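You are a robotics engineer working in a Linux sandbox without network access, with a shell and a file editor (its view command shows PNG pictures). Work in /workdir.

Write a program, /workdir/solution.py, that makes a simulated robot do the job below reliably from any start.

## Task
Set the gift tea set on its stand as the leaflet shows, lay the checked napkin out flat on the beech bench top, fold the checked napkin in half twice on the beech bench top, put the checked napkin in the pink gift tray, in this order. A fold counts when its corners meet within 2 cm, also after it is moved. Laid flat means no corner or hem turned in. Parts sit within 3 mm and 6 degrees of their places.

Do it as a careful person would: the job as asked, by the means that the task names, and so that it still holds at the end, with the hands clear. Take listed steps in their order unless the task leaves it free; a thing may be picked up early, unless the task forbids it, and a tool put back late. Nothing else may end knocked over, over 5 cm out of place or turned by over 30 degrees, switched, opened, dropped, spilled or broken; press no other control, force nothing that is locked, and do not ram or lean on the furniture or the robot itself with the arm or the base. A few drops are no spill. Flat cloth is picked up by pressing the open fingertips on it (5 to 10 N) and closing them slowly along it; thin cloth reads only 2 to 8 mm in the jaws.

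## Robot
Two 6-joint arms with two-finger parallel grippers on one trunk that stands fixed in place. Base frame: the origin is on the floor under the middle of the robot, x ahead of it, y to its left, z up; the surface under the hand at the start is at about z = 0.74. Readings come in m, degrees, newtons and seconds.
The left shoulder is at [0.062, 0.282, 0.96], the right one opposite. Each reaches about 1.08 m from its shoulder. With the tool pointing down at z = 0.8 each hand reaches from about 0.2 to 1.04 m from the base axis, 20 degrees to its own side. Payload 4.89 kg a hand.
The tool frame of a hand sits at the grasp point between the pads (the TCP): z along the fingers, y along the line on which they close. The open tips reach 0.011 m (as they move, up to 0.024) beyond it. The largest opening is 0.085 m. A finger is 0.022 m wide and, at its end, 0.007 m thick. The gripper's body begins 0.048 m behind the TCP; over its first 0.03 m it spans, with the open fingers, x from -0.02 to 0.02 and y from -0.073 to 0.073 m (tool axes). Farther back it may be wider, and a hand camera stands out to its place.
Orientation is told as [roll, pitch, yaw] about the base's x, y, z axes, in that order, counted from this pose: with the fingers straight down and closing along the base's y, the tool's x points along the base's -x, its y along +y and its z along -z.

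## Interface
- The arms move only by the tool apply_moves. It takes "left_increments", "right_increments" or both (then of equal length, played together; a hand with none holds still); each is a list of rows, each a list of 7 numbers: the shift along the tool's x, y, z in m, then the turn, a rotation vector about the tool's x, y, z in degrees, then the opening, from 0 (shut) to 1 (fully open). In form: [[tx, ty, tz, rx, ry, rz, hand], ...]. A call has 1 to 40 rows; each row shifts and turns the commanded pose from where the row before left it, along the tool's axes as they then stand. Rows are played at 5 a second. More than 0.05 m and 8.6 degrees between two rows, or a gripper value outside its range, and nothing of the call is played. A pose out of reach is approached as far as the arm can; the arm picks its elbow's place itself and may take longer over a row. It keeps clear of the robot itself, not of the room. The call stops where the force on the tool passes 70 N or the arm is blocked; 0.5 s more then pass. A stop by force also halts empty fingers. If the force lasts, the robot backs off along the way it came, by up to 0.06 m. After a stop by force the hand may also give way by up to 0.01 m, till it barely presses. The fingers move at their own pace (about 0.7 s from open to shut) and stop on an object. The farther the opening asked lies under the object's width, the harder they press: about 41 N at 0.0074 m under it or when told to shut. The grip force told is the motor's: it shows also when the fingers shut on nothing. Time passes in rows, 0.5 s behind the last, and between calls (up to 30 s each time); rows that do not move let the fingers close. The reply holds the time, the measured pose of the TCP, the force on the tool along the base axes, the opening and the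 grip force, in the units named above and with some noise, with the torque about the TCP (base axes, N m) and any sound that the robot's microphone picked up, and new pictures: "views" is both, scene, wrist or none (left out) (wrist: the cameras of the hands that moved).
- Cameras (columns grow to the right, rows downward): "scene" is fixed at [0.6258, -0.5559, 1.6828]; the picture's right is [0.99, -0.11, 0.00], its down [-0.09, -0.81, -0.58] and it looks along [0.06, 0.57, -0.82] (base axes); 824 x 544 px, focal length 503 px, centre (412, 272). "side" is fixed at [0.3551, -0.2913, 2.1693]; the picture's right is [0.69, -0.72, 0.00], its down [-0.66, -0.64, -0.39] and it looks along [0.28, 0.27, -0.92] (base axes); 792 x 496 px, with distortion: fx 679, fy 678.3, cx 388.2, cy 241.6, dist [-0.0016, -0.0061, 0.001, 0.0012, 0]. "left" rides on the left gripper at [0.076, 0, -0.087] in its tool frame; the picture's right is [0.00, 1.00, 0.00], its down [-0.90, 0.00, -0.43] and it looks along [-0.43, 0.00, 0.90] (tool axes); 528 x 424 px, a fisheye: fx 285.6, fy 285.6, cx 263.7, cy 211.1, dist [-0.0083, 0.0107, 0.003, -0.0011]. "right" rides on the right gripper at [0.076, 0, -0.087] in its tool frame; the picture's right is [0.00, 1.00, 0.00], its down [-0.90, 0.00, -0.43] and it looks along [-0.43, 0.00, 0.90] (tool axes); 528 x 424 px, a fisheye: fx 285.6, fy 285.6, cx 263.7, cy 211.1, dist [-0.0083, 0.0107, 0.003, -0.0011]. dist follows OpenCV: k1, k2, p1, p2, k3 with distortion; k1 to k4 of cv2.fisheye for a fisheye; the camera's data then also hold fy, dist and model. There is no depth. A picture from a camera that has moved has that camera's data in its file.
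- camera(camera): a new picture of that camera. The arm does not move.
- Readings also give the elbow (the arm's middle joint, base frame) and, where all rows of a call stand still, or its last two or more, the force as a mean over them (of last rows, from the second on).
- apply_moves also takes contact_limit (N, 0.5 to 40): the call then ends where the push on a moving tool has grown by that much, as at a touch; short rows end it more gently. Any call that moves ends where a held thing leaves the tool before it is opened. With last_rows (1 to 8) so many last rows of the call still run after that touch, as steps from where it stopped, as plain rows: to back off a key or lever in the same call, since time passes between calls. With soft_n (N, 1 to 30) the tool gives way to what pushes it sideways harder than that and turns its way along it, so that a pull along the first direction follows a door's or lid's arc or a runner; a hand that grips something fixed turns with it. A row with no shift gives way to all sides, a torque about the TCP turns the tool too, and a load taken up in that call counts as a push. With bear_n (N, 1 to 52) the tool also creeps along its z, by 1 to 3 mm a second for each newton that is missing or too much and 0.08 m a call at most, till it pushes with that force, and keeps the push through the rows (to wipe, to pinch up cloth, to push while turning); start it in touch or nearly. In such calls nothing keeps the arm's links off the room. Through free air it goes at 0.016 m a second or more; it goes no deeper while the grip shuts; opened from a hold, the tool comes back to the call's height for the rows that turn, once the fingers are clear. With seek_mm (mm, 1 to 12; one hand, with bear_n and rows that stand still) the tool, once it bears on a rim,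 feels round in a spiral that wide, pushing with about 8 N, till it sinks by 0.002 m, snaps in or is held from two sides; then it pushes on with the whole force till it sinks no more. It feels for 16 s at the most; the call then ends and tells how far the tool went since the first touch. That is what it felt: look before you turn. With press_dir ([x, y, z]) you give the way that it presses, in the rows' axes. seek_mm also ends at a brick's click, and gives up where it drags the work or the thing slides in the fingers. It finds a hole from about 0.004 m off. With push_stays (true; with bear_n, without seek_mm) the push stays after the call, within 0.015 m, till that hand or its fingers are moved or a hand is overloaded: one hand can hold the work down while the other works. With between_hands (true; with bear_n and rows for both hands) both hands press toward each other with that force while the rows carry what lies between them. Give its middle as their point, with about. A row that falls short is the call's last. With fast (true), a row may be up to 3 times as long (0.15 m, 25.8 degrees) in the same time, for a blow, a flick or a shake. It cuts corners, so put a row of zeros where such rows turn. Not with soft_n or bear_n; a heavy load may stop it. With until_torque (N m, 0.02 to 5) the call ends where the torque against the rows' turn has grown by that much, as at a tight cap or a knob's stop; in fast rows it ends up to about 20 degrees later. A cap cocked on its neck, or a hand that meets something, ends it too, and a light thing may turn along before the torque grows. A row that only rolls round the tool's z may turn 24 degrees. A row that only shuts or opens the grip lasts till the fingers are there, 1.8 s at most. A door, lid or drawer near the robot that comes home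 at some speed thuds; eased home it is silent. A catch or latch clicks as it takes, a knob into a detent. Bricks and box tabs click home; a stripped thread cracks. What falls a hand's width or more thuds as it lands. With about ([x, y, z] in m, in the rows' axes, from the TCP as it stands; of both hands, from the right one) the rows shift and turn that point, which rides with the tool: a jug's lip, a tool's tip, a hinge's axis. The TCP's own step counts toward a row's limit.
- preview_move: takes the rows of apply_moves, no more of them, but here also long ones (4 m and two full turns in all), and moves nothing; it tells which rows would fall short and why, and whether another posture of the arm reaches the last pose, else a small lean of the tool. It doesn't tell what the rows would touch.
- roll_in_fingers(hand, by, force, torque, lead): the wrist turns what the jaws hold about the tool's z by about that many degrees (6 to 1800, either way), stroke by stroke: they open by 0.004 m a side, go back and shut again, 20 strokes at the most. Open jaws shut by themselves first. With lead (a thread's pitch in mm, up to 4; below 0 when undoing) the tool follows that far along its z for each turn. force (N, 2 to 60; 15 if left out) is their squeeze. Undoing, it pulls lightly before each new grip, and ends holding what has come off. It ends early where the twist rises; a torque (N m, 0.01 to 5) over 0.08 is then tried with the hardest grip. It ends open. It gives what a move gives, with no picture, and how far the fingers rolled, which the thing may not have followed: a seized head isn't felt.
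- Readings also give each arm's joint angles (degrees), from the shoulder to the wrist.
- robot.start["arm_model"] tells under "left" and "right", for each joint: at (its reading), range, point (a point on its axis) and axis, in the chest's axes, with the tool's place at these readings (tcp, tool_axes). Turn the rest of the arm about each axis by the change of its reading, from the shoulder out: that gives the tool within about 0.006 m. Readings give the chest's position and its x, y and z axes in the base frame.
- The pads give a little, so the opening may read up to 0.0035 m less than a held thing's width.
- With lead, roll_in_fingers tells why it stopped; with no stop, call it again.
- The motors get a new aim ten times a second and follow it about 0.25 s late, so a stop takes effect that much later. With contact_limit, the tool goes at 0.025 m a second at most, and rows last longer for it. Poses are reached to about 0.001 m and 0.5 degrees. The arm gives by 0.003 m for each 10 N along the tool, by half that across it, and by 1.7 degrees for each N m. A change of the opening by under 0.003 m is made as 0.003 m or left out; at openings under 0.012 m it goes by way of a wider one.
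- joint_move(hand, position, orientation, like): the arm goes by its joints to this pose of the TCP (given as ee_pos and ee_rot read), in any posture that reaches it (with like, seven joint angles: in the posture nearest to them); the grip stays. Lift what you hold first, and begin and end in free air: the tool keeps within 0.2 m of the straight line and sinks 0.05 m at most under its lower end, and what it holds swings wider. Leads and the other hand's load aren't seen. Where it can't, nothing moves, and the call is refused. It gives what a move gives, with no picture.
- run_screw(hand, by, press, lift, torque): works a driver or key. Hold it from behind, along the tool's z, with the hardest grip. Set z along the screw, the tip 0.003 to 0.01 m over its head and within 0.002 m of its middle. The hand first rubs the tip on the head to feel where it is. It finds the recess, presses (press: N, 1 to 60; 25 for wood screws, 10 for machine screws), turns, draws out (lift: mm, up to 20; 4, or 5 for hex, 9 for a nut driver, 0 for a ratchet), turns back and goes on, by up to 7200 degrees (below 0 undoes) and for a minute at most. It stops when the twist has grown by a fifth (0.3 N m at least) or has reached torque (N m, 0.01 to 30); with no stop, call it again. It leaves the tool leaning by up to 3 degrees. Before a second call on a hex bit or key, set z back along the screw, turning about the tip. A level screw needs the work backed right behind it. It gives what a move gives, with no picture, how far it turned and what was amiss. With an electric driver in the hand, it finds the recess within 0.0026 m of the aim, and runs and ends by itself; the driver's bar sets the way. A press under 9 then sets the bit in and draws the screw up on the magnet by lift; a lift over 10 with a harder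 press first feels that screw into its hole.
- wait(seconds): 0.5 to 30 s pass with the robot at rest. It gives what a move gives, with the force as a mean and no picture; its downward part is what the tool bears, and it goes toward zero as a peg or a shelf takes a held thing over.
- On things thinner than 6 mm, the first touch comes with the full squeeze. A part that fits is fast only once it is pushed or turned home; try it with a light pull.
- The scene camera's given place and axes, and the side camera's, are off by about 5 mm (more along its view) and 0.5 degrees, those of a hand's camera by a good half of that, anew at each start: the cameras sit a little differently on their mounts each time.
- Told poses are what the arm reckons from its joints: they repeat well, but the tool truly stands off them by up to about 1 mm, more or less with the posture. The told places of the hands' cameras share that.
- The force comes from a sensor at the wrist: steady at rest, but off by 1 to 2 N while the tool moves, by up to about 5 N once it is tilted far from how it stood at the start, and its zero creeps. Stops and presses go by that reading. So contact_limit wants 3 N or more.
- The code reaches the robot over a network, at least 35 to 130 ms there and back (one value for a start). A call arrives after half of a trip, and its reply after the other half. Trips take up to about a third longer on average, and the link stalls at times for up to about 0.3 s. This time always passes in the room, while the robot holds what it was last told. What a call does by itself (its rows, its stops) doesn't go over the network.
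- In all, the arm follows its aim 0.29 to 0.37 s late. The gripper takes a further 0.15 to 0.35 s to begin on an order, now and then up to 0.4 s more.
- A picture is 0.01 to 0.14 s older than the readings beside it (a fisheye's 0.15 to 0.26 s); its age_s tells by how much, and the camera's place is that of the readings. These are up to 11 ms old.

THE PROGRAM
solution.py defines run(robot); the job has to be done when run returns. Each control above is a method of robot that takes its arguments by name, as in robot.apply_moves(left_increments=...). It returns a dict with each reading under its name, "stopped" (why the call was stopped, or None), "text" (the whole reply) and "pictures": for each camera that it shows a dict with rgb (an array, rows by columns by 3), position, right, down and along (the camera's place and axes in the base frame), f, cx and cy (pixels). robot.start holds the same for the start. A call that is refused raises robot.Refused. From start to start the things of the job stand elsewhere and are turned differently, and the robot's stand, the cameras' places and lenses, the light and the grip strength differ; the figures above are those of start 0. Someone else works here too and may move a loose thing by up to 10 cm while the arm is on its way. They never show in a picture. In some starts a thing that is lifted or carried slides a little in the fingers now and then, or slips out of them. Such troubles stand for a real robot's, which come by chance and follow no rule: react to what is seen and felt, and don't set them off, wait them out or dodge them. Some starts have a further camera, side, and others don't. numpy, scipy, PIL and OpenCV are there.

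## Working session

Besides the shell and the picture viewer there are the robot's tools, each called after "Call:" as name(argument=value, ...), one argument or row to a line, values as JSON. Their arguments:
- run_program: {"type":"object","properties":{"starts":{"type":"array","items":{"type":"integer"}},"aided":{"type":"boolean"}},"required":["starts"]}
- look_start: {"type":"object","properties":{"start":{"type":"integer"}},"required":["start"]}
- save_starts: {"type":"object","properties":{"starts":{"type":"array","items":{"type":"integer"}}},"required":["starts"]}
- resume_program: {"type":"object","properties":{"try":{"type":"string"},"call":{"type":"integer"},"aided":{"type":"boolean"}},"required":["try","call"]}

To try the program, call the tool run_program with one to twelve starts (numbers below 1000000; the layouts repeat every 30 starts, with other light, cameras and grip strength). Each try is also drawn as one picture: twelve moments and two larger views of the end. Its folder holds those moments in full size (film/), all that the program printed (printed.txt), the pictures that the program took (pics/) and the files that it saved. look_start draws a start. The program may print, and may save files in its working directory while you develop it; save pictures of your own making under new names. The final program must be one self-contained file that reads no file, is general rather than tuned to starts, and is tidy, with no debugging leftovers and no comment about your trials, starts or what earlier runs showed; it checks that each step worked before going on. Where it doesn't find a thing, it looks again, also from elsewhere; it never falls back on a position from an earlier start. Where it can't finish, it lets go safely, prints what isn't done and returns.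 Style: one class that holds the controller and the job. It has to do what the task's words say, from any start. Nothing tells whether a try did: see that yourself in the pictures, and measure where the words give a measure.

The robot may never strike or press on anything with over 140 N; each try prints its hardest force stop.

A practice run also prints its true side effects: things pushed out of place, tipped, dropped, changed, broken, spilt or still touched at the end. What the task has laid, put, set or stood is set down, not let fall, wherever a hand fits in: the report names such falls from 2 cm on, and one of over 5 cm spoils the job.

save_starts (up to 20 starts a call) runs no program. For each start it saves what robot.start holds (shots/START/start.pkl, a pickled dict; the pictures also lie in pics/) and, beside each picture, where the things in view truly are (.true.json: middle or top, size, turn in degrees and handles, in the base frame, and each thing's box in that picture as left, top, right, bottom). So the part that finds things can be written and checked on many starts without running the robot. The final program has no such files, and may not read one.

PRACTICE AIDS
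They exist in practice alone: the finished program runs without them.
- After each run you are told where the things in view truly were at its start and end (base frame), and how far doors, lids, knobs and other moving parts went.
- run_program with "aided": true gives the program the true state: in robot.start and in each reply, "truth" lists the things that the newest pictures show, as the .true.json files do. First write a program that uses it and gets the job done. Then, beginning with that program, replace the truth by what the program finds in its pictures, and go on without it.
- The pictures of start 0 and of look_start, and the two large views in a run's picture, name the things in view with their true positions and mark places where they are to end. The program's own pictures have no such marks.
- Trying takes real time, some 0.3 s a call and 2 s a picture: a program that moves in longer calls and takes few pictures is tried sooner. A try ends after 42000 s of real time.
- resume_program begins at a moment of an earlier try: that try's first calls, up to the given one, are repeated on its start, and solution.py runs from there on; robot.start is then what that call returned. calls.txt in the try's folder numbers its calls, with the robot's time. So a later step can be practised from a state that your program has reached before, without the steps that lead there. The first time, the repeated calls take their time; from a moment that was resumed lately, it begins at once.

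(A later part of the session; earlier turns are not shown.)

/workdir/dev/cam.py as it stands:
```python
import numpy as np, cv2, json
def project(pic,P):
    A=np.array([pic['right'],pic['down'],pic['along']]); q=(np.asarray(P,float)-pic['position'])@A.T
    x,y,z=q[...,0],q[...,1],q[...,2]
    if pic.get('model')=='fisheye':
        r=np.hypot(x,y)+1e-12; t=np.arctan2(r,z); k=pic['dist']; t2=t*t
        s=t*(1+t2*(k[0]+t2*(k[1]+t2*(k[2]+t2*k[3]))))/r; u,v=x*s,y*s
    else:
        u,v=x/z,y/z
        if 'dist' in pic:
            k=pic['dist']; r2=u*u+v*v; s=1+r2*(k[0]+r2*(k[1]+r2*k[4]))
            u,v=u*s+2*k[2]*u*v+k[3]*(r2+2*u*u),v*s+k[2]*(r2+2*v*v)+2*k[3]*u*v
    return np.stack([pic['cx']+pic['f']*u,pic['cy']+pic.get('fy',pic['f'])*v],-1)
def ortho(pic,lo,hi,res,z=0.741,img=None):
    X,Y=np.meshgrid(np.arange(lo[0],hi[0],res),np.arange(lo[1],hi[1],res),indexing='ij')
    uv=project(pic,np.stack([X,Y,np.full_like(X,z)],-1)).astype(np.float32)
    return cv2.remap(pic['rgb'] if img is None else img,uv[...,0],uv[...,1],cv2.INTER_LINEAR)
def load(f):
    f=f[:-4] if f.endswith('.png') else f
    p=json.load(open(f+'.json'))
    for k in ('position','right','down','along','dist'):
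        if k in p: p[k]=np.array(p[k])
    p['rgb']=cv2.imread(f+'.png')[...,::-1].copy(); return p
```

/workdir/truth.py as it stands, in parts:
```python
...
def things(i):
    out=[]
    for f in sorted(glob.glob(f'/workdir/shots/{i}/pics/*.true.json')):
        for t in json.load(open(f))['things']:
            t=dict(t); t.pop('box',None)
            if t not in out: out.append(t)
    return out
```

Call:
resume_program(
  try="runs/012_start14",
  call=18,
  aided=true,
)

```text
start 14: the program ran to its end; ended at 82 s after 10 calls; force stops 0; side effects: none; picture: runs/013_start14/film.png
truly, at the start (base frame, m): tea set stand middle [0.451, 0.361, 0.747], turned -94.0 degrees; gift teapot middle [0.616, 0.373, 0.777], turned -64.0 degrees; coiled teapot lid middle [0.652, 0.293, 0.759], turned -90.0 degrees; gift teacup middle [0.558, 0.474, 0.756], turned 46.0 degrees; gift teacup middle [0.672, 0.244, 0.764], turned 33.0 degrees; gift teacup middle [0.538, 0.298, 0.758], turned -44.0 degrees; gift teacup middle [0.638, 0.474, 0.756], turned 50.0 degrees; checked napkin middle [0.566, 0.039, 0.757], its own corners [[0.507, 0.049, 0.741], [0.598, 0.01, 0.743], [0.658, 0.002, 0.741], [0.49, 0.145, 0.741]], 32% lying open; beech bench top top [0.73, 0.245, 0.74], turned -90.0 degrees; tray top [0.541, -0.222, 0.744], turned -89.0 degrees; pink gift tray middle [0.541, -0.222, 0.751], turned -89.0 degrees; board of tea things middle [0.62, 0.345, 0.746], turned -90.0 degrees
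truly, at the end (base frame, m): tea set stand middle [0.451, 0.361, 0.747], turned -94.0 degrees; gift teapot middle [0.615, 0.374, 0.777], turned -64.0 degrees; coiled teapot lid middle [0.651, 0.295, 0.759], turned -90.0 degrees; gift teacup middle [0.558, 0.475, 0.756], turned 46.0 degrees; gift teacup middle [0.689, 0.254, 0.764], turned 40.0 degrees; gift teacup middle [0.538, 0.299, 0.758], turned -43.0 degrees; gift teacup middle [0.638, 0.475, 0.756], turned 48.0 degrees; checked napkin middle [0.544, 0.064, 0.741], its own corners [[0.686, 0.203, 0.752], [0.689, -0.087, 0.741], [0.397, -0.077, 0.743], [0.425, 0.188, 0.755]], 97% lying open; beech bench top top [0.73, 0.245, 0.74], turned -90.0 degrees; tray top [0.541, -0.222, 0.744], turned -89.0 degrees; pink gift tray middle [0.541, -0.222, 0.751], turned -89.0 degrees; board of tea things middle [0.619, 0.347, 0.746], turned -90.0 degrees
 left 67.2 [0.4273, 0.2135, 0.7654] [0.4, -0.5, -138.1] F [0.3, -4.5, 2.4] open 0.002 27.3 real 216
 right 67.2 [0.415, -0.049, 0.7651] [-0.3, 0.0, 132.0] F [0.7, 5.5, 7.1] open 0.002 9.5 real 216
 left 70.9 [0.2995, 0.185, 1.0909] [0.2, 0.5, -89.9] F [0.1, 0.4, -0.7] open 0.0017 27.9 real 233
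 right 70.9 [0.3015, -0.0756, 1.0916] [0.2, 0.7, 90.0] F [1.5, 1.1, -0.5] open 0.0017 9.1 real 233
NAP [[0.299, 0.184, 1.067], [0.302, -0.075, 1.086], [0.288, -0.072, 0.797], [0.277, 0.196, 0.826]] 0.13 1.086
 left 77.2 [0.6813, 0.1991, 0.7657] [-45.2, 0.3, -44.8] F [0.9, 0.5, -0.8] open 0.0017 27.9 real 268
 right 77.2 [0.6809, -0.0884, 0.7658] [45.3, 0.2, 44.9] F [2.1, -1.5, -0.8] open 0.0017 9.7 real 268
NAP [[0.686, 0.203, 0.752], [0.689, -0.087, 0.741], [0.397, -0.077, 0.743], [0.425, 0.188, 0.755]] 0.97 0.755
```

```bash
cd /workdir; python3 - <<'E'
import sys,glob; sys.path.insert(0,'dev')
from cam import *
L=sorted(glob.glob('runs/013_start14/pics/*_left.png'))
p=load(L[-1]); o=ortho(p,(0.33,-0.15),(0.75,0.29),0.0005)
W=np.zeros((848,880+528,3),np.uint8); W[:o.shape[0],:o.shape[1]]=o; W[:424,880:]=load(L[-2])['rgb'];W[424:,880:]=load(sorted(glob.glob('runs/013_start14/pics/*_right.png'))[-1])['rgb']
cv2.imwrite('v/a.png',W[...,::-1])
E
tail -11 runs/013_start14/calls.txt | tr '\n' ';'
```

```text
18 53.4 s camera;19 58.7 s apply_moves;20 67.2 s apply_moves;21 70.9 s apply_moves;22 70.9 s camera;23 77.2 s apply_moves;24 77.3 s camera;25 77.4 s camera;26 79.5 s apply_moves;27 81.8 s apply_moves;28 81.8 s camera;
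```

View /workdir/v/a.png

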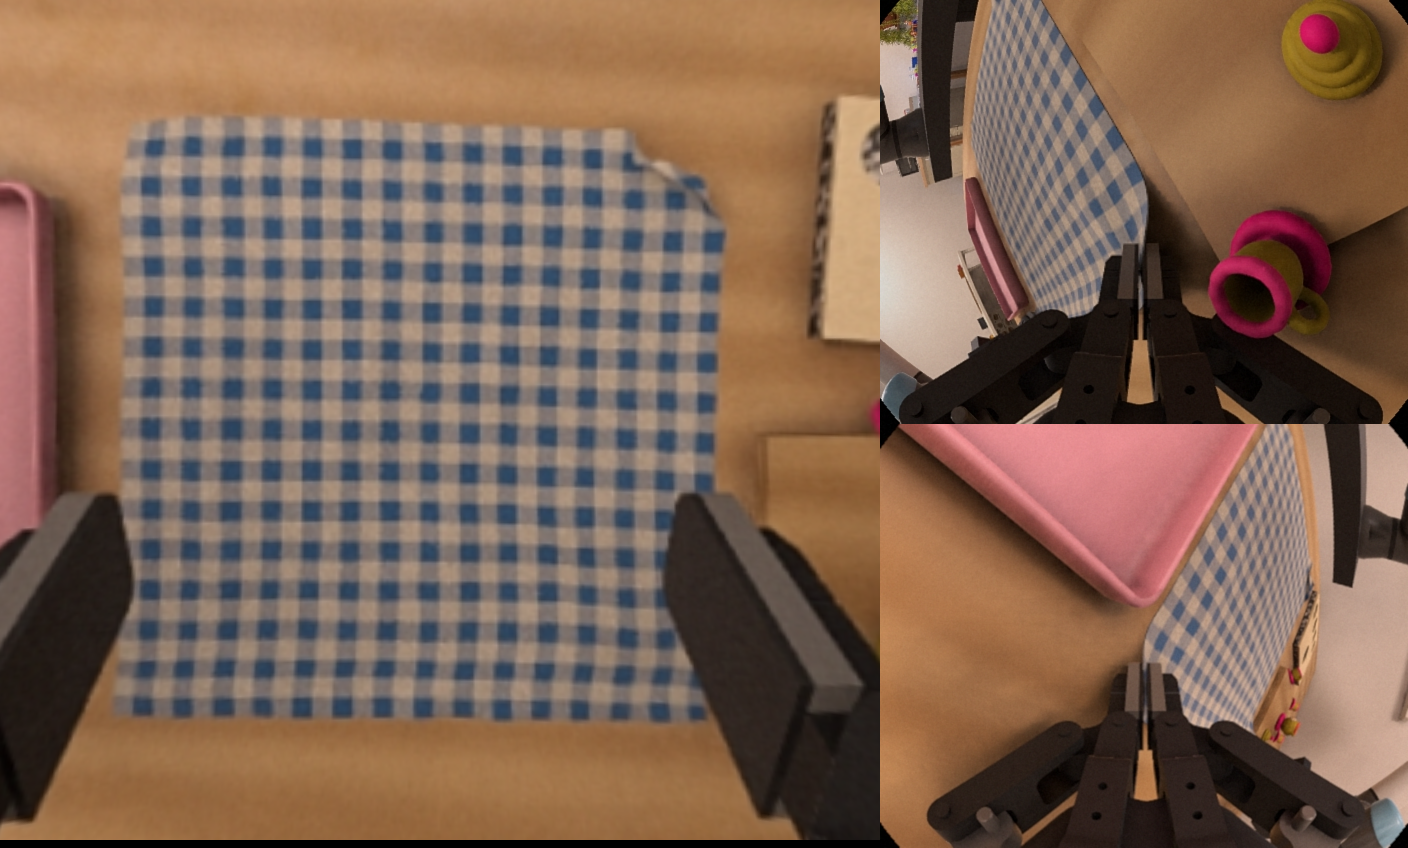

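```bash
cd /workdir; ls . dev runs; cat dev/base2.py dev/cam.py dev/e7.py; cat truth.py mont.py
```

```text
.:
dev
mont.py
pics
runs
shots
solution.py
start0
truth.py
v

dev:
base.py
base2.py
cam.py
e1.py
e2.py
e3.py
e4.py
e5.py
e6.py
e7.py
kin.py

runs:
003_start6
004_start6
005_start6
006_start6
007_start36
007_start6
008_start15
008_start6
009_start6
010_start6
011_start6
012_start14
012_start18
012_start2
012_start8
013_start14
import numpy as np, cv2, time, pickle
from scipy.spatial.transform import Rotation as Rot
T0=time.time()
R0 = np.diag([-1.0, 1.0, -1.0])
SIDE={'left':1,'right':-1}
def rpy(r=0,p=0,y=0): return Rot.from_euler('xyz',[r,p,y],degrees=True).as_matrix()@R0
def turn(axis,deg): return Rot.from_rotvec(np.array(axis,float)/np.linalg.norm(axis)*np.radians(deg)).as_matrix()
def unit(v): v=np.array(v,float); return v/np.linalg.norm(v)
def ik(h,p,R):
    side=SIDE[h]
    z=R[:,2]; w=p-0.242*z-np.array([0.06,0.42*side,0.96])
    r=np.hypot(w[0],w[1])
    pan=np.arctan2(w[1],w[0])+side*np.arcsin(0.134/r)
    e=np.array([np.cos(pan),np.sin(pan),0]); n=np.array([-e[1],e[0],0])
    a5=np.cross(z,n); s=np.linalg.norm(a5); a5=a5/s
    u=w@e-0.1*(a5@e); v=w[2]-0.1*a5[2]
    d=np.hypot(u,v); c=(d*d-0.425**2-0.392**2)/(2*0.425*0.392)
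    if c>0.98: return None
    el=np.arccos(c); sh=np.arctan2(u,v)-np.arctan2(0.392*np.sin(el),0.425+0.392*np.cos(el))
    return np.degrees([-side*pan,sh,el,sh+el+np.arctan2(a5[2],a5@e),np.arccos(-side*(z@n)),side*np.arctan2(-R[:,1]@a5,-R[:,0]@a5)])
def W(p=None,R=None,g=None,n=1): return (p,R,g,n)
class Base:
    def __init__(s, robot):
        s.r=robot; s.last=robot.start
        s.grip={h: (min(1.0,s.last[h+'_opening']/0.085) if s.last[h+'_opening']>0.008 else 0.0) for h in SIDE}
    def pose(s,h):
        return np.array(s.last[h+'_ee_pos'],float), rpy(*s.last[h+'_ee_rot'])
    def split(s,h,p,R,p1,R1):
        c=np.cross(R[:,2],R1[:,2]); sw=c/(np.linalg.norm(c)+1e-12)*np.arctan2(np.linalg.norm(c),R[:,2]@R1[:,2])
        D=(Rot.from_rotvec(sw).as_matrix()@R).T@R1; tw=np.arctan2(D[1,0],D[0,0])
        q0,q1=ik(h,p,R),ik(h,p1,R1)
        if q1 is None or q0 is None: print('OUT OF REACH',h,p1); return sw,tw
        want=-SIDE[h]*np.radians(q1[5]-q0[5])
        if abs(q1[5])>174: print('WRIST LIMIT',h,q1)
        return sw,tw+2*np.pi*np.round((want-tw)/(2*np.pi))
    def move(s,step=0.045,deg=8.0,**kw):
        ways={h:kw.pop(h) for h in SIDE if h in kw}
        cur={h:(*s.pose(h),s.grip[h]) for h in ways}; rows={h:[] for h in ways}
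        for k in range(max(map(len,ways.values()))):
            n=1; seg={}
            for h in ways:
                p,R,g=cur[h]; p1,R1,g1,m=ways[h][k] if k<len(ways[h]) else W()
                p1=p if p1 is None else np.array(p1,float); R1=R if R1 is None else R1; g1=g if g1 is None else g1
                sw,tw=s.split(h,p,R,p1,R1)
                n=max(n,m,int(np.ceil(np.linalg.norm(p1-p)/step)),int(np.ceil(np.degrees(np.hypot(np.linalg.norm(sw),tw))/deg)))
                seg[h]=(p,R,g,p1,g1,sw,tw); cur[h]=(p1,R1,g1)
            for h,(p,R,g,p1,g1,sw,tw) in seg.items():
                Rk=R
                for i in range(1,n+1):
                    Rn=Rot.from_rotvec(sw*i/n).as_matrix()@R@Rot.from_rotvec([0,0,tw*i/n]).as_matrix()
                    rows[h].append([float(x) for x in [*(Rk.T@((p1-p)/n)),*Rot.from_matrix(Rk.T@Rn).as_rotvec(degrees=True),g1 if i==n else g+(g1-g)*i/n]]); Rk=Rn
        for i in range(0,len(rows[h]),40):
            s.last=s.r.apply_moves(**{h+'_increments':rows[h][i:i+40] for h in ways},**kw)
            if s.last['stopped']:
                if 'as much as was asked' not in s.last['stopped']: print('stopped',s.last['stopped'])
                break
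        for h in cur:
            s.grip[h]=cur[h][2]
            if not kw and np.linalg.norm(s.pose(h)[0]-cur[h][0])>0.006: print('SHORT',h,cur[h][0],s.pose(h)[0],s.last['text'].split('time_s')[0][:300])
        return s.last
    def go(s,h,*way,**kw): return s.move(**{h:list(way)},**kw)
    def pic(s,c):
        s.cam=s.r.camera(camera=c); return s.cam['pictures'][c]
    def say(s,h,tag=''):
        r=s.last; print(tag,h,r['time_s'],r[h+'_ee_pos'],r[h+'_ee_rot'],'F',r[h+'_contact_force'],'open',r[h+'_opening'],r[h+'_gripper_force'],'real',round(time.time()-T0))
    def nap(s,cam='scene'):
        s.p=s.pic(cam)
        t=[t for t in s.cam['truth'] if t['name']=='checked napkin']
        if t: print('NAP',t[0]['own_corners'],t[0]['lies_open'],t[0]['top_z']); return np.array(t[0]['own_corners'])
    def pinch(s,h,xy,R,g=0.55,force=7):
        z=np.array([0,0,1.]); p=np.array([xy[0],xy[1],0.74])-R[:,2]*0.0215
        s.go(h,W(p+0.07*z,R,g),W(p+0.008*z))
        s.go(h,W(p-0.01*z),step=0.004,contact_limit=3)
        s.go(h,W(n=2),W(g=0.12,n=int((g-0.12)/0.1)),W(g=0.0),bear_n=force); s.say(h,'shut')
def along(d,sign=1):
    # tool y along +-d
    return rpy(0,0,np.degrees(np.arctan2(-d[0]*sign,d[1]*sign)))
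def clothmask(im):
    f=cv2.GaussianBlur(im.astype(np.float32),(0,0),0.8)+1; b=f[...,2]/f[...,0]
    blue=(b>1.15)&(f[...,2]>30)
    near=cv2.dilate(blue.astype(np.uint8),np.ones((35,35),np.uint8))>0
    return (b>0.62)&near&(f.max(-1)>45)
import numpy as np, cv2, json
def project(pic,P):
    A=np.array([pic['right'],pic['down'],pic['along']]); q=(np.asarray(P,float)-pic['position'])@A.T
    x,y,z=q[...,0],q[...,1],q[...,2]
    if pic.get('model')=='fisheye':
        r=np.hypot(x,y)+1e-12; t=np.arctan2(r,z); k=pic['dist']; t2=t*t
        s=t*(1+t2*(k[0]+t2*(k[1]+t2*(k[2]+t2*k[3]))))/r; u,v=x*s,y*s
    else:
        u,v=x/z,y/z
        if 'dist' in pic:
            k=pic['dist']; r2=u*u+v*v; s=1+r2*(k[0]+r2*(k[1]+r2*k[4]))
            u,v=u*s+2*k[2]*u*v+k[3]*(r2+2*u*u),v*s+k[2]*(r2+2*v*v)+2*k[3]*u*v
    return np.stack([pic['cx']+pic['f']*u,pic['cy']+pic.get('fy',pic['f'])*v],-1)
def ortho(pic,lo,hi,res,z=0.741,img=None):
    X,Y=np.meshgrid(np.arange(lo[0],hi[0],res),np.arange(lo[1],hi[1],res),indexing='ij')
    uv=project(pic,np.stack([X,Y,np.full_like(X,z)],-1)).astype(np.float32)
    return cv2.remap(pic['rgb'] if img is None else img,uv[...,0],uv[...,1],cv2.INTER_LINEAR)
def load(f):
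    f=f[:-4] if f.endswith('.png') else f
    p=json.load(open(f+'.json'))
    for k in ('position','right','down','along','dist'):
        if k in p: p[k]=np.array(p[k])
    p['rgb']=cv2.imread(f+'.png')[...,::-1].copy(); return p
Z=np.array([0,0,1.])
def tool(inward,h,lean=0,cam=None):
    # closing along the horizontal direction inward; camera on the side of cam; fingers pointing inward by lean
    d=unit([inward[0],inward[1],0]); x=np.cross(d,-Z)
    if x[:2]@np.array(cam)<0: x=-x
    R=np.column_stack([x,np.cross(-Z,x),-Z])
    return turn(np.cross(-Z,d),lean)@R
def at(xy,z,R): return np.array([xy[0],xy[1],z])-0.024*R[:,2]
def pinch2(b,pl,Rl,pr,Rr,g=0.55):
    b.move(left=[W(at(pl,0.81,Rl),Rl,g),W(at(pl,0.742,Rl))],right=[W(at(pr,0.81,Rr),Rr,g),W(at(pr,0.742,Rr))])
    w=[W(n=4),W(g=0.12,n=4),W(g=0.0)]
    b.move(left=w,right=w,bear_n=7); b.say('left'); b.say('right')
def run(robot):
    b=Base(robot); edge=0.34; y=0.055
    C=np.array([[0.414, 0.23, 0.741], [0.399, -0.063, 0.753], [0.684, -0.077, 0.741], [0.673, 0.179, 0.741]])
    u=unit(C[0,:2]-C[1,:2]); v=np.array([u[1],-u[0]])
    dl,dr=unit(v-u),unit(v+u)
    pinch2(b,C[0,:2]+0.02*dl,tool(dl,'left',0,u),C[1,:2]+0.02*dr,tool(dr,'right',0,-u))
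    h=0.132
    def both(x,z,ang,lean,g=None,dy=0):
        a=np.radians(ang); Rl=tool([np.cos(a),-np.sin(a)],'left',lean,(0,1)); Rr=tool([np.cos(a),np.sin(a)],'right',lean,(0,-1))
        return W(at((x,y+h+dy),z,Rl),Rl,g),W(at((x,y-h-dy),z,Rr),Rr,g)
    def play(P,**k):
        ws=[both(*p) for p in P]; b.move(left=[w[0] for w in ws],right=[w[1] for w in ws],**k)
    play([(0.43,0.80,30,0),(0.47,1.07,0,0),(edge-0.04,1.07,0,0)],step=0.04); b.say('left'); b.say('right'); b.nap()
    play([(edge-0.04,0.94,180,0),(edge+0.03,0.91,180,0),(edge+0.14,0.84,180,10),(edge+0.24,0.775,165,30),(edge+0.31,0.752,135,45),(edge+0.33,0.750,135,45)],step=0.025)
    b.say('left'); b.say('right'); b.pic('left'); b.pic('right')
    play([(edge+0.33,0.755,135,45,0.14),(edge+0.355,0.76,135,45,0.14,0.025),(edge+0.355,0.83,135,30,0.14,0.025)],step=0.02)
    b.move(left=[W([edge+0.2,y,1.0],rpy(0,25,0),1)],right=[W([0.55,-0.38,1.0],rpy(0,0,0),1)])
    b.nap('left')
import json,glob
def things(i):
    out=[]
    for f in sorted(glob.glob(f'/workdir/shots/{i}/pics/*.true.json')):
        for t in json.load(open(f))['things']:
            t=dict(t); t.pop('box',None)
            if t not in out: out.append(t)
    return out
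import sys
from PIL import Image
out,cols,scale=sys.argv[1],int(sys.argv[2]),float(sys.argv[3])
ims=[Image.open(f).convert('RGB') for f in sys.argv[4:]]
ims=[i.resize((int(i.width*scale),int(i.height*scale)),Image.LANCZOS) for i in ims]
w=max(i.width for i in ims);h=max(i.height for i in ims)
W=Image.new('RGB',(w*cols,h*((len(ims)+cols-1)//cols)))
for k,i in enumerate(ims): W.paste(i,((k%cols)*w,(k//cols)*h))
W.save(out)
```

```bash
cd /workdir; cat dev/e6.py; ls shots/0 shots/0/pics; cat shots/0/pics/*scene*.true.json | head -c 3500
```

```text
def best(h,xy,d):
    return min((along(d,s) for s in (1,-1)),key=lambda R:abs(ik(h,np.array([*xy,0.77]),R)[5]))
def exposure(pic,c):
    m=clothmask(ortho(pic,c[:2]-0.05,c[:2]+0.05,0.001)); X,Y=np.meshgrid(np.arange(m.shape[0])-50,np.arange(m.shape[1])-50,indexing='ij')
    disc=X*X+Y*Y<22**2; 
    return m[disc].mean(),unit([X[disc&m].mean(),Y[disc&m].mean()])
def run(robot):
    b=Base(robot); T={t['name']:t for t in robot.start['truth']}
    edge=T['beech bench top']['top'][0]-0.39
    ymax=T['beech bench top']['top'][1]-0.015; y=ymax-0.17
    c=np.array(T['checked napkin']['centre'])
    b.go('left',W([c[0]+0.03,c[1],0.97],rpy(0,25,0))); C=b.nap('left')
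    f,d=exposure(b.p,C[3]); print(f,d)
    xy=C[3][:2]+0.020*d; b.pinch('left',xy,best('left',xy,d))
    for yaw in (0,90,-90,45,-45,135):
        x0=edge+0.06
        b.go('left',W(b.pose('left')[0]+[0,0,0.1]),W([x0+0.2,y,1.0]),W([x0+0.28,y,1.16],rpy(0,0,yaw)),W([x0+0.26,y,1.10]),W([x0+0.2,y,0.99]),W([x0+0.08,y,0.84]),W([x0+0.02,y,0.78]),W([x0,y,0.775]),step=0.04)
        b.say('left','kite')
        b.go('right',W([x0+0.30,y-0.03,0.98],rpy(0,35,0))); C=b.nap('right')
        opts=[(exposure(b.p,C[k])[0],k) for k in (0,2) if C[k][2]<0.746]; print(opts)
        if opts and min(opts)[0]<0.33: break
        b.go('right',W([0.55,-0.35,1.05],rpy(0,0,0)))
    else: return
    k=min(opts)[1]; f,d=exposure(b.p,C[k]); xy=C[k][:2]+0.02*d; R=best('right',xy,d); b.pinch('right',xy,R)
    hem=np.array([*(C[3]-C[k])[:2],0]); Rr=rpy(0,0,-90 if hem@R[:,0]>0 else 90)
    pl,pr=b.pose('left')[0],b.pose('right')[0]
    h=0.122
    b.move(left=[W(pl+[0,0,0.08]),W([edge+0.12,y+0.1,1.08],rpy(0,0,-90)),W([edge-0.04,y+h,1.08])],right=[W(pr+[-0.01,0,0.08]),W([edge+0.2,y-0.1,1.08],Rr),W([edge-0.04,y-h,1.08])],step=0.035)
    b.say('left'); b.say('right'); b.nap()
    P=[(-0.04,0.96),(0.03,0.93),(0.14,0.86),(0.24,0.79),(0.30,0.772),(0.32,0.770)]
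    b.move(left=[W([edge+x,y+h,z]) for x,z in P],right=[W([edge+x,y-h,z]) for x,z in P],step=0.02)
    b.say('left'); b.say('right'); b.pic('left'); b.pic('right')
    x=edge+0.32
    b.move(left=[W(g=0.3),W([x+0.01,y+h,0.83]),W([x-0.12,y,0.98],rpy(0,25,0),1)],right=[W(g=0.3),W([x+0.01,y-h,0.83]),W([0.55,-0.38,1.0],rpy(0,0,0),1)],step=0.04)
    b.nap('left')
shots/0:
pics
start.pkl

shots/0/pics:
000_left.json
000_left.png
000_left.true.json
000_right.json
000_right.png
000_right.true.json
000_scene.json
000_scene.png
000_scene.true.json
000_side.json
000_side.png
000_side.true.json
{"time_s": 0.0, "things": [{"name": "tea set stand", "centre": [0.565, 0.295, 0.747], "size": [0.2, 0.116, 0.014], "yaw": -86.0, "tilt": 0, "foot_top_z": [0.74, 0.754], "box": [323, 182, 378, 250]}, {"name": "gift teapot", "centre": [0.808, 0.175, 0.757], "size": [0.069, 0.037, 0.047], "yaw": 9.0, "tilt": 93, "foot_top_z": [0.73, 0.783], "box": [440, 230, 469, 251]}, {"name": "coiled teapot lid", "centre": [0.752, 0.293, 0.759], "size": [0.023, 0.023, 0.026], "yaw": -90.0, "tilt": 0, "foot_top_z": [0.746, 0.772], "box": [419, 202, 429, 211]}, {"name": "gift teacup", "centre": [0.757, 0.474, 0.756], "size": [0.033, 0.03, 0.023], "yaw": 49.0, "tilt": 42, "foot_top_z": [0.733, 0.779], "box": [412, 153, 423, 162]}, {"name": "gift teacup", "centre": [0.673, 0.411, 0.764], "size": [0.033, 0.03, 0.023], "yaw": -32.0, "tilt": 0, "foot_top_z": [0.753, 0.776], "box": [382, 168, 394, 181]}, {"name": "gift teacup", "centre": [0.68, 0.241, 0.764], "size": [0.033, 0.03, 0.023], "yaw": -102.0, "tilt": 0, "foot_top_z": [0.753, 0.776], "box": [391, 217, 403, 230]}, {"name": "gift teacup", "centre": [0.789, 0.416, 0.764], "size": [0.033, 0.03, 0.023], "yaw": 83.0, "tilt": 0, "foot_top_z": [0.753, 0.776], "box":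 [426, 163, 438, 176]}, {"name": "checked napkin", "centre": [0.654, 0.094, 0.761], "corners": [[0.559, 0.181, 0.741], [0.596, 0.009, 0.741], [0.765, 0.105, 0.741], [0.734, 0.197, 0.753]], "top_z": 0.804, "own_corners": [[0.59, 0.073, 0.74], [0.684, 0.013, 0.745], [0.765, 0.105, 0.741], [0.559, 0.181, 0.741]], "lies_open": 0.34, "box": [349, 236, 440, 313]}, {"name": "beech bench top", "top": [0.83, 0.245, 0.74], "size": [1.25, 0.78], "yaw": -90.0}, {"name": "tray", "top": [0.625, -0.258, 0.744], "size": [0.212, 0.212], "yaw": -87.0}, {"name": "pink gift tray", "centre": [0.625, -0.258, 0.751], "size": [0.22, 0.22, 0.022], "yaw": -87.0, "tilt": 0, "foot_top_z": [0.74, 0.762], "box": [330, 368, 463, 505]}, {"name": "board of tea things", "centre": [0.72, 0.345, 0.746], "size": [0.23, 0.14, 0.013], "yaw": -90.0, "tilt": 0, "foot_top_z": [0.74, 0.753], "box": [378, 161, 443, 234]}]}
```

View /workdir/start0/pics/000_scene.png

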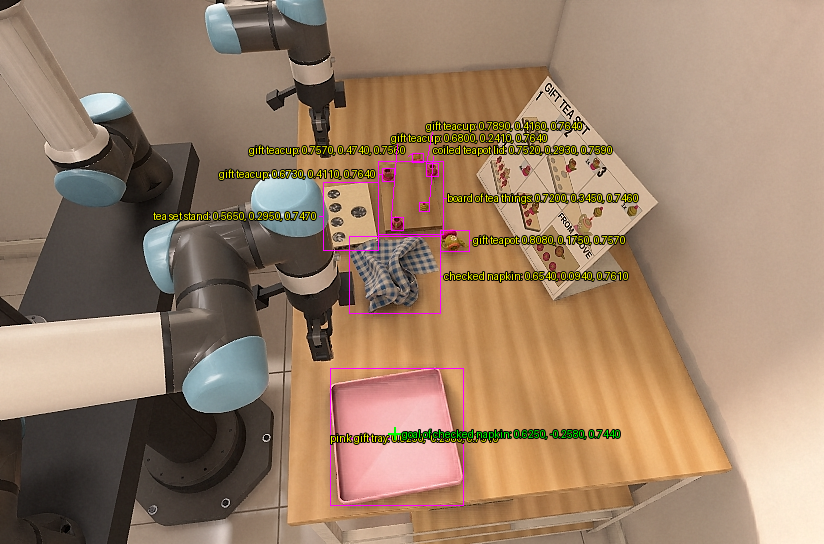

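View /workdir/start0/pics/000_left.png

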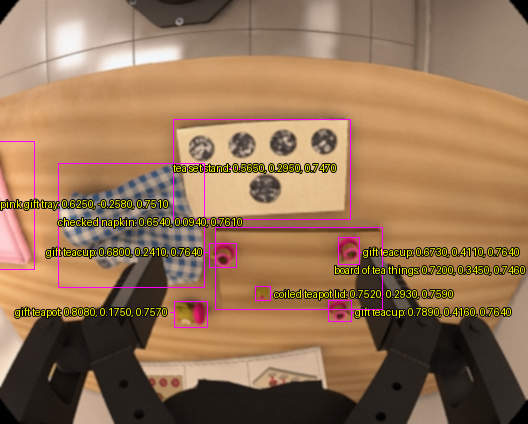

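```bash
cd /workdir; ls v pics runs/013_start14 runs/013_start14/pics runs/003_start6/pics runs/004_start6/pics runs/005_start6/pics; python3 -c "
from truth import *
for i in range(30):
    T={}
    for t in things(i): T.setdefault(t['name'],[]).append(t)
    b=T['beech bench top'][0]['top']; s=T['tea set stand'][0]; tr=T['pink gift tray'][0]; bo=T['board of tea things'][0]; n=T['checked napkin'][0]
    print(i,'edge %.2f'%(b[0]-0.39),'y %.2f'%b[1],'stand',s['centre'][:2],s['yaw'],'board',bo['centre'][:2],bo['yaw'],'nap',n['centre'][:2],'tray',tr['centre'][:2],tr['yaw'])
"; python3 --version; python3 -c "import numpy,scipy,cv2;print(numpy.__version__,scipy.__version__,cv2.__version__)"
```

```text
pics:

runs/003_start6/pics:
000_left.json
000_left.png
000_right.json
000_right.png
000_scene.json
000_scene.png
000_side.json
000_side.png

runs/004_start6/pics:
000_left.json
000_left.png
000_right.json
000_right.png
000_scene.json
000_scene.png
000_side.json
000_side.png
002_left.json
002_left.png
004_left.json
004_left.png
007_left.json
007_left.png
009_left.json
009_left.png
011_left.json
011_left.png
013_left.json
013_left.png
016_left.json
016_left.png

runs/005_start6/pics:
000_left.json
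000_left.png
000_right.json
000_right.png
000_scene.json
000_scene.png
000_side.json
000_side.png
006_right.json
006_right.png
012_right.json
012_right.png
018_right.json
018_right.png
024_right.json
024_right.png
030_right.json
030_right.png
036_right.json
036_right.png
042_right.json
042_right.png
044_scene.json
044_scene.png
047_left.json
047_left.png
049_left.json
049_left.png
052_left.json
052_left.png
054_left.json
054_left.png

runs/013_start14:
calls.txt
film
film.png
pics
printed.txt
solution.py

runs/013_start14/pics:
026_left.json
026_left.png
032_scene.json
032_scene.png
035_left.json
035_left.png
036_right.json
036_right.png
039_left.json
039_left.png

v:
a.png
b.png
sc0.png
sc1.png
sc2.png
0 edge 0.44 y 0.24 stand [0.565, 0.295] -86.0 board [0.72, 0.345] -90.0 nap [0.654, 0.094] tray [0.625, -0.258] -87.0
Python 3.13.15
2.3.5 1.16.1 4.12.0Traceback (most recent call last):
  File "<string>", line 6, in <module>
    b=T['beech bench top'][0]['top']; s=T['tea set stand'][0]; tr=T['pink gift tray'][0]; bo=T['board of tea things'][0]; n=T['checked napkin'][0]
                                                                                             ~^^^^^^^^^^^^^^^^^^^^^^^
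KeyError: 'board of tea things'
```

```bash
cd /workdir; python3 -c "
from truth import *
for i in range(30):
    T={}
    for t in things(i)+(things(i+30) if i<10 else []): T.setdefault(t['name'],[]).append(t)
    g=lambda n,k: T[n][0][k] if n in T else None
    b=g('beech bench top','top'); f=lambda n:(g(n,'centre') or [0,0])[:2]
    print(i,'edge %.2f'%(b[0]-0.39),'yR %.2f'%(b[1]-0.625),'st',f('tea set stand'),g('tea set stand','yaw'),'bo',f('board of tea things'),'nap',f('checked napkin'),'tr',f('pink gift tray'),g('pink gift tray','yaw'),'pot',f('gift teapot'))
"
```

```text
0 edge 0.44 yR -0.38 st [0.565, 0.295] -86.0 bo [0.72, 0.345] nap [0.654, 0.094] tr [0.625, -0.258] -87.0 pot [0.808, 0.175]
1 edge 0.44 yR -0.48 st [0.547, 0.293] 83.0 bo [0.713, 0.258] nap [0.656, -0.067] tr [0.632, -0.305] -58.0 pot [0.774, 0.363]
2 edge 0.29 yR -0.48 st [0.374, 0.34] 99.0 bo [0.578, 0.248] nap [0.611, -0.058] tr [0.445, -0.334] -85.0 pot [0.643, 0.269]
3 edge 0.34 yR -0.43 st [0.435, 0.298] -100.0 bo [0.62, 0.295] nap [0.624, 0.056] tr [0.536, -0.187] -66.0 pot [0.568, 0.258]
4 edge 0.39 yR -0.38 st [0.485, 0.252] 118.0 bo [0.67, 0.345] nap [0.71, 0.069] tr [0.562, -0.121] -101.0 pot [0.679, 0.384]
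5 edge 0.44 yR -0.43 st [0.555, 0.318] 87.0 bo [0.714, 0.296] nap [0.707, 0.057] tr [0.643, -0.186] -101.0 pot [0.745, 0.33]
6 edge 0.34 yR -0.43 st [0.449, 0.228] -83.0 bo [0.62, 0.295] nap [0.623, 0.036] tr [0.484, -0.244] -76.0 pot [0.669, 0.306]
7 edge 0.44 yR -0.33 st [0.527, 0.438] -99.0 bo [0.72, 0.395] nap [0.661, 0.104] tr [0.655, -0.167] -84.0 pot [0.864, 0.465]
8 edge 0.39 yR -0.38 st [0.513, 0.282] -96.0 bo [0.67, 0.345] nap [0.615, 0.037] tr [0.541, -0.208] -109.0 pot [0.724, 0.485]
9 edge 0.34 yR -0.53 st [0.433, 0.153] 115.0 bo [0.62, 0.195] nap [0.648, -0.046] tr [0.523, -0.307] -82.0 pot [0.682, 0.272]
10 edge 0.34 yR -0.48 st [0.451, 0.258] -87.0 bo [0.62, 0.234] nap [0.605, -0.021] tr [0.493, -0.258] -90.0 pot [0.583, 0.314]
11 edge 0.44 yR -0.38 st [0.547, 0.324] 89.0 bo [0.72, 0.345] nap [0.725, 0.069] tr [0.624, -0.191] -121.0 pot [0.771, 0.421]
12 edge 0.44 yR -0.48 st [0.547, 0.147] -104.0 bo [0, 0] nap [0.677, -0.032] tr [0.601, -0.352] -88.0 pot [0.753, 0.351]
13 edge 0.44 yR -0.43 st [0.565, 0.292] -94.0 bo [0.725, 0.282] nap [0.717, -0.012] tr [0.587, -0.202] -95.0 pot [0.672, 0.179]
14 edge 0.34 yR -0.38 st [0.451, 0.361] -94.0 bo [0.62, 0.345] nap [0.566, 0.039] tr [0.541, -0.222] -89.0 pot [0.616, 0.373]
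15 edge 0.34 yR -0.48 st [0.453, 0.248] -90.0 bo [0.62, 0.245] nap [0.625, -0.093] tr [0.552, -0.304] -98.0 pot [0.652, 0.278]
16 edge 0.29 yR -0.38 st [0.399, 0.324] -88.0 bo [0.57, 0.345] nap [0.603, 0.081] tr [0.458, -0.135] -114.0 pot [0.614, 0.462]
17 edge 0.44 yR -0.33 st [0.534, 0.408] 62.0 bo [0.72, 0.395] nap [0.722, 0.061] tr [0.594, -0.17] -84.0 pot [0.779, 0.473]
18 edge 0.39 yR -0.48 st [0.493, 0.326] -82.0 bo [0.67, 0.245] nap [0.615, -0.024] tr [0.563, -0.322] -87.0 pot [0.702, 0.278]
19 edge 0.29 yR -0.53 st [0.37, 0.16] -87.0 bo [0.57, 0.195] nap [0.527, -0.059] tr [0.482, -0.384] -82.0 pot [0.672, 0.07]
20 edge 0.34 yR -0.48 st [0.458, 0.328] -87.0 bo [0.627, 0.24] nap [0.558, -0.032] tr [0.558, -0.318] -87.0 pot [0.738, 0.288]
21 edge 0.44 yR -0.43 st [0.573, 0.371] -89.0 bo [0.72, 0.295] nap [0.628, -0.045] tr [0.613, -0.266] -109.0 pot [0.785, 0.311]
22 edge 0.29 yR -0.53 st [0.372, 0.241] -76.0 bo [0.561, 0.196] nap [0.54, -0.134] tr [0.445, -0.364] -109.0 pot [0.591, 0.231]
23 edge 0.39 yR -0.53 st [0.501, 0.252] -93.0 bo [0.67, 0.195] nap [0.693, -0.086] tr [0.623, -0.31] -92.0 pot [0.699, 0.281]
24 edge 0.44 yR -0.38 st [0.536, 0.322] 58.0 bo [0.72, 0.345] nap [0.656, 0.107] tr [0.621, -0.122] -100.0 pot [0.759, 0.503]
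25 edge 0.39 yR -0.33 st [0.497, 0.329] -74.0 bo [0.67, 0.395] nap [0.652, 0.143] tr [0.589, -0.106] -98.0 pot [0.717, 0.409]
26 edge 0.39 yR -0.48 st [0.489, 0.256] 97.0 bo [0.67, 0.245] nap [0.684, -0.068] tr [0.557, -0.307] -69.0 pot [0.714, 0.271]
27 edge 0.29 yR -0.48 st [0.408, 0.178] -90.0 bo [0.57, 0.245] nap [0.472, -0.029] tr [0.428, -0.291] -84.0 pot [0.626, 0.315]
28 edge 0.34 yR -0.53 st [0.428, 0.209] 63.0 bo [0.62, 0.195] nap [0.522, -0.105] tr [0.522, -0.372] -102.0 pot [0.673, 0.247]
29 edge 0.34 yR -0.43 st [0.438, 0.268] 81.0 bo [0.62, 0.295] nap [0.649, 0.015] tr [0.495, -0.209] -88.0 pot [0.652, 0.328]
```

```bash
cd /workdir; cat runs/013_start14/printed.txt; cat runs/013_start14/calls.txt | cut -c1-150 | tail -25; ls runs/013_start14/film; cat runs/012_start14/printed.txt | tail -12
```

```text
 left 67.2 [0.4273, 0.2135, 0.7654] [0.4, -0.5, -138.1] F [0.3, -4.5, 2.4] open 0.002 27.3 real 216
 right 67.2 [0.415, -0.049, 0.7651] [-0.3, 0.0, 132.0] F [0.7, 5.5, 7.1] open 0.002 9.5 real 216
 left 70.9 [0.2995, 0.185, 1.0909] [0.2, 0.5, -89.9] F [0.1, 0.4, -0.7] open 0.0017 27.9 real 233
 right 70.9 [0.3015, -0.0756, 1.0916] [0.2, 0.7, 90.0] F [1.5, 1.1, -0.5] open 0.0017 9.1 real 233
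NAP [[0.299, 0.184, 1.067], [0.302, -0.075, 1.086], [0.288, -0.072, 0.797], [0.277, 0.196, 0.826]] 0.13 1.086
 left 77.2 [0.6813, 0.1991, 0.7657] [-45.2, 0.3, -44.8] F [0.9, 0.5, -0.8] open 0.0017 27.9 real 268
 right 77.2 [0.6809, -0.0884, 0.7658] [45.3, 0.2, 44.9] F [2.1, -1.5, -0.8] open 0.0017 9.7 real 268
NAP [[0.686, 0.203, 0.752], [0.689, -0.087, 0.741], [0.397, -0.077, 0.743], [0.425, 0.188, 0.755]] 0.97 0.755
4 8.1 s apply_moves
5 16.0 s apply_moves
6 22.4 s apply_moves
7 24.5 s apply_moves
8 24.5 s camera
9 26.9 s apply_moves
10 28.4 s apply_moves
11 37.0 s apply_moves
12 42.1 s apply_moves
13 42.2 s camera
14 48.9 s apply_moves
15 49.0 s camera
16 49.0 s camera
17 53.3 s apply_moves
18 53.4 s camera
19 58.7 s apply_moves
20 67.2 s apply_moves
21 70.9 s apply_moves
22 70.9 s camera
23 77.2 s apply_moves
24 77.3 s camera
25 77.4 s camera
26 79.5 s apply_moves
27 81.8 s apply_moves
28 81.8 s camera
00_0s.png
01_7s.png
02_16s.png
03_22s.png
04_28s.png
05_37s.png
06_49s.png
07_59s.png
08_67s.png
09_71s.png
10_77s.png
11_82s.png
NAP [[0.565, 0.102, 0.741], [0.676, 0.008, 0.741], [0.621, 0.156, 0.741], [0.402, 0.061, 0.746]] 0.45 0.781
solution.py:8: RuntimeWarning: invalid value encountered in divide
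  def unit(v): v=np.array(v,float); return v/np.linalg.norm(v)
[(np.float64(1.0), 0), (np.float64(0.13218770654329148), 2)]
OUT OF REACH right [0.61105182 0.13864968 0.8315    ]
shut right 37.0 [0.611, 0.1388, 0.7651] [0.1, 0.3, -29.6] F [0.4, 1.4, 7.2] open 0.002 9.9 real 97
 left 42.1 [0.2994, 0.1821, 1.0796] [0.1, -0.3, -89.9] F [0.1, -1.2, -0.8] open 0.0023 5.7 real 117
 right 42.1 [0.2983, -0.0606, 1.0768] [0.1, -0.3, -90.0] F [0.8, 1.5, 0.1] open 0.0017 9.6 real 117
NAP [[0.291, 0.215, 0.801], [0.246, -0.067, 0.805], [0.299, -0.064, 1.058], [0.3, 0.178, 1.054]] 0.15 1.074
 left 48.9 [0.6598, 0.1823, 0.77] [0.0, -0.3, -89.9] F [-0.4, -1.0, 0.2] open 0.0023 5.5 real 144
 right 48.9 [0.6607, -0.061, 0.7705] [-0.1, -0.3, -90.0] F [0.2, 2.3, 0.9] open 0.0017 9.8 real 144
NAP [[0.414, 0.23, 0.741], [0.399, -0.063, 0.753], [0.684, -0.077, 0.741], [0.673, 0.179, 0.741]] 0.97 0.753
```

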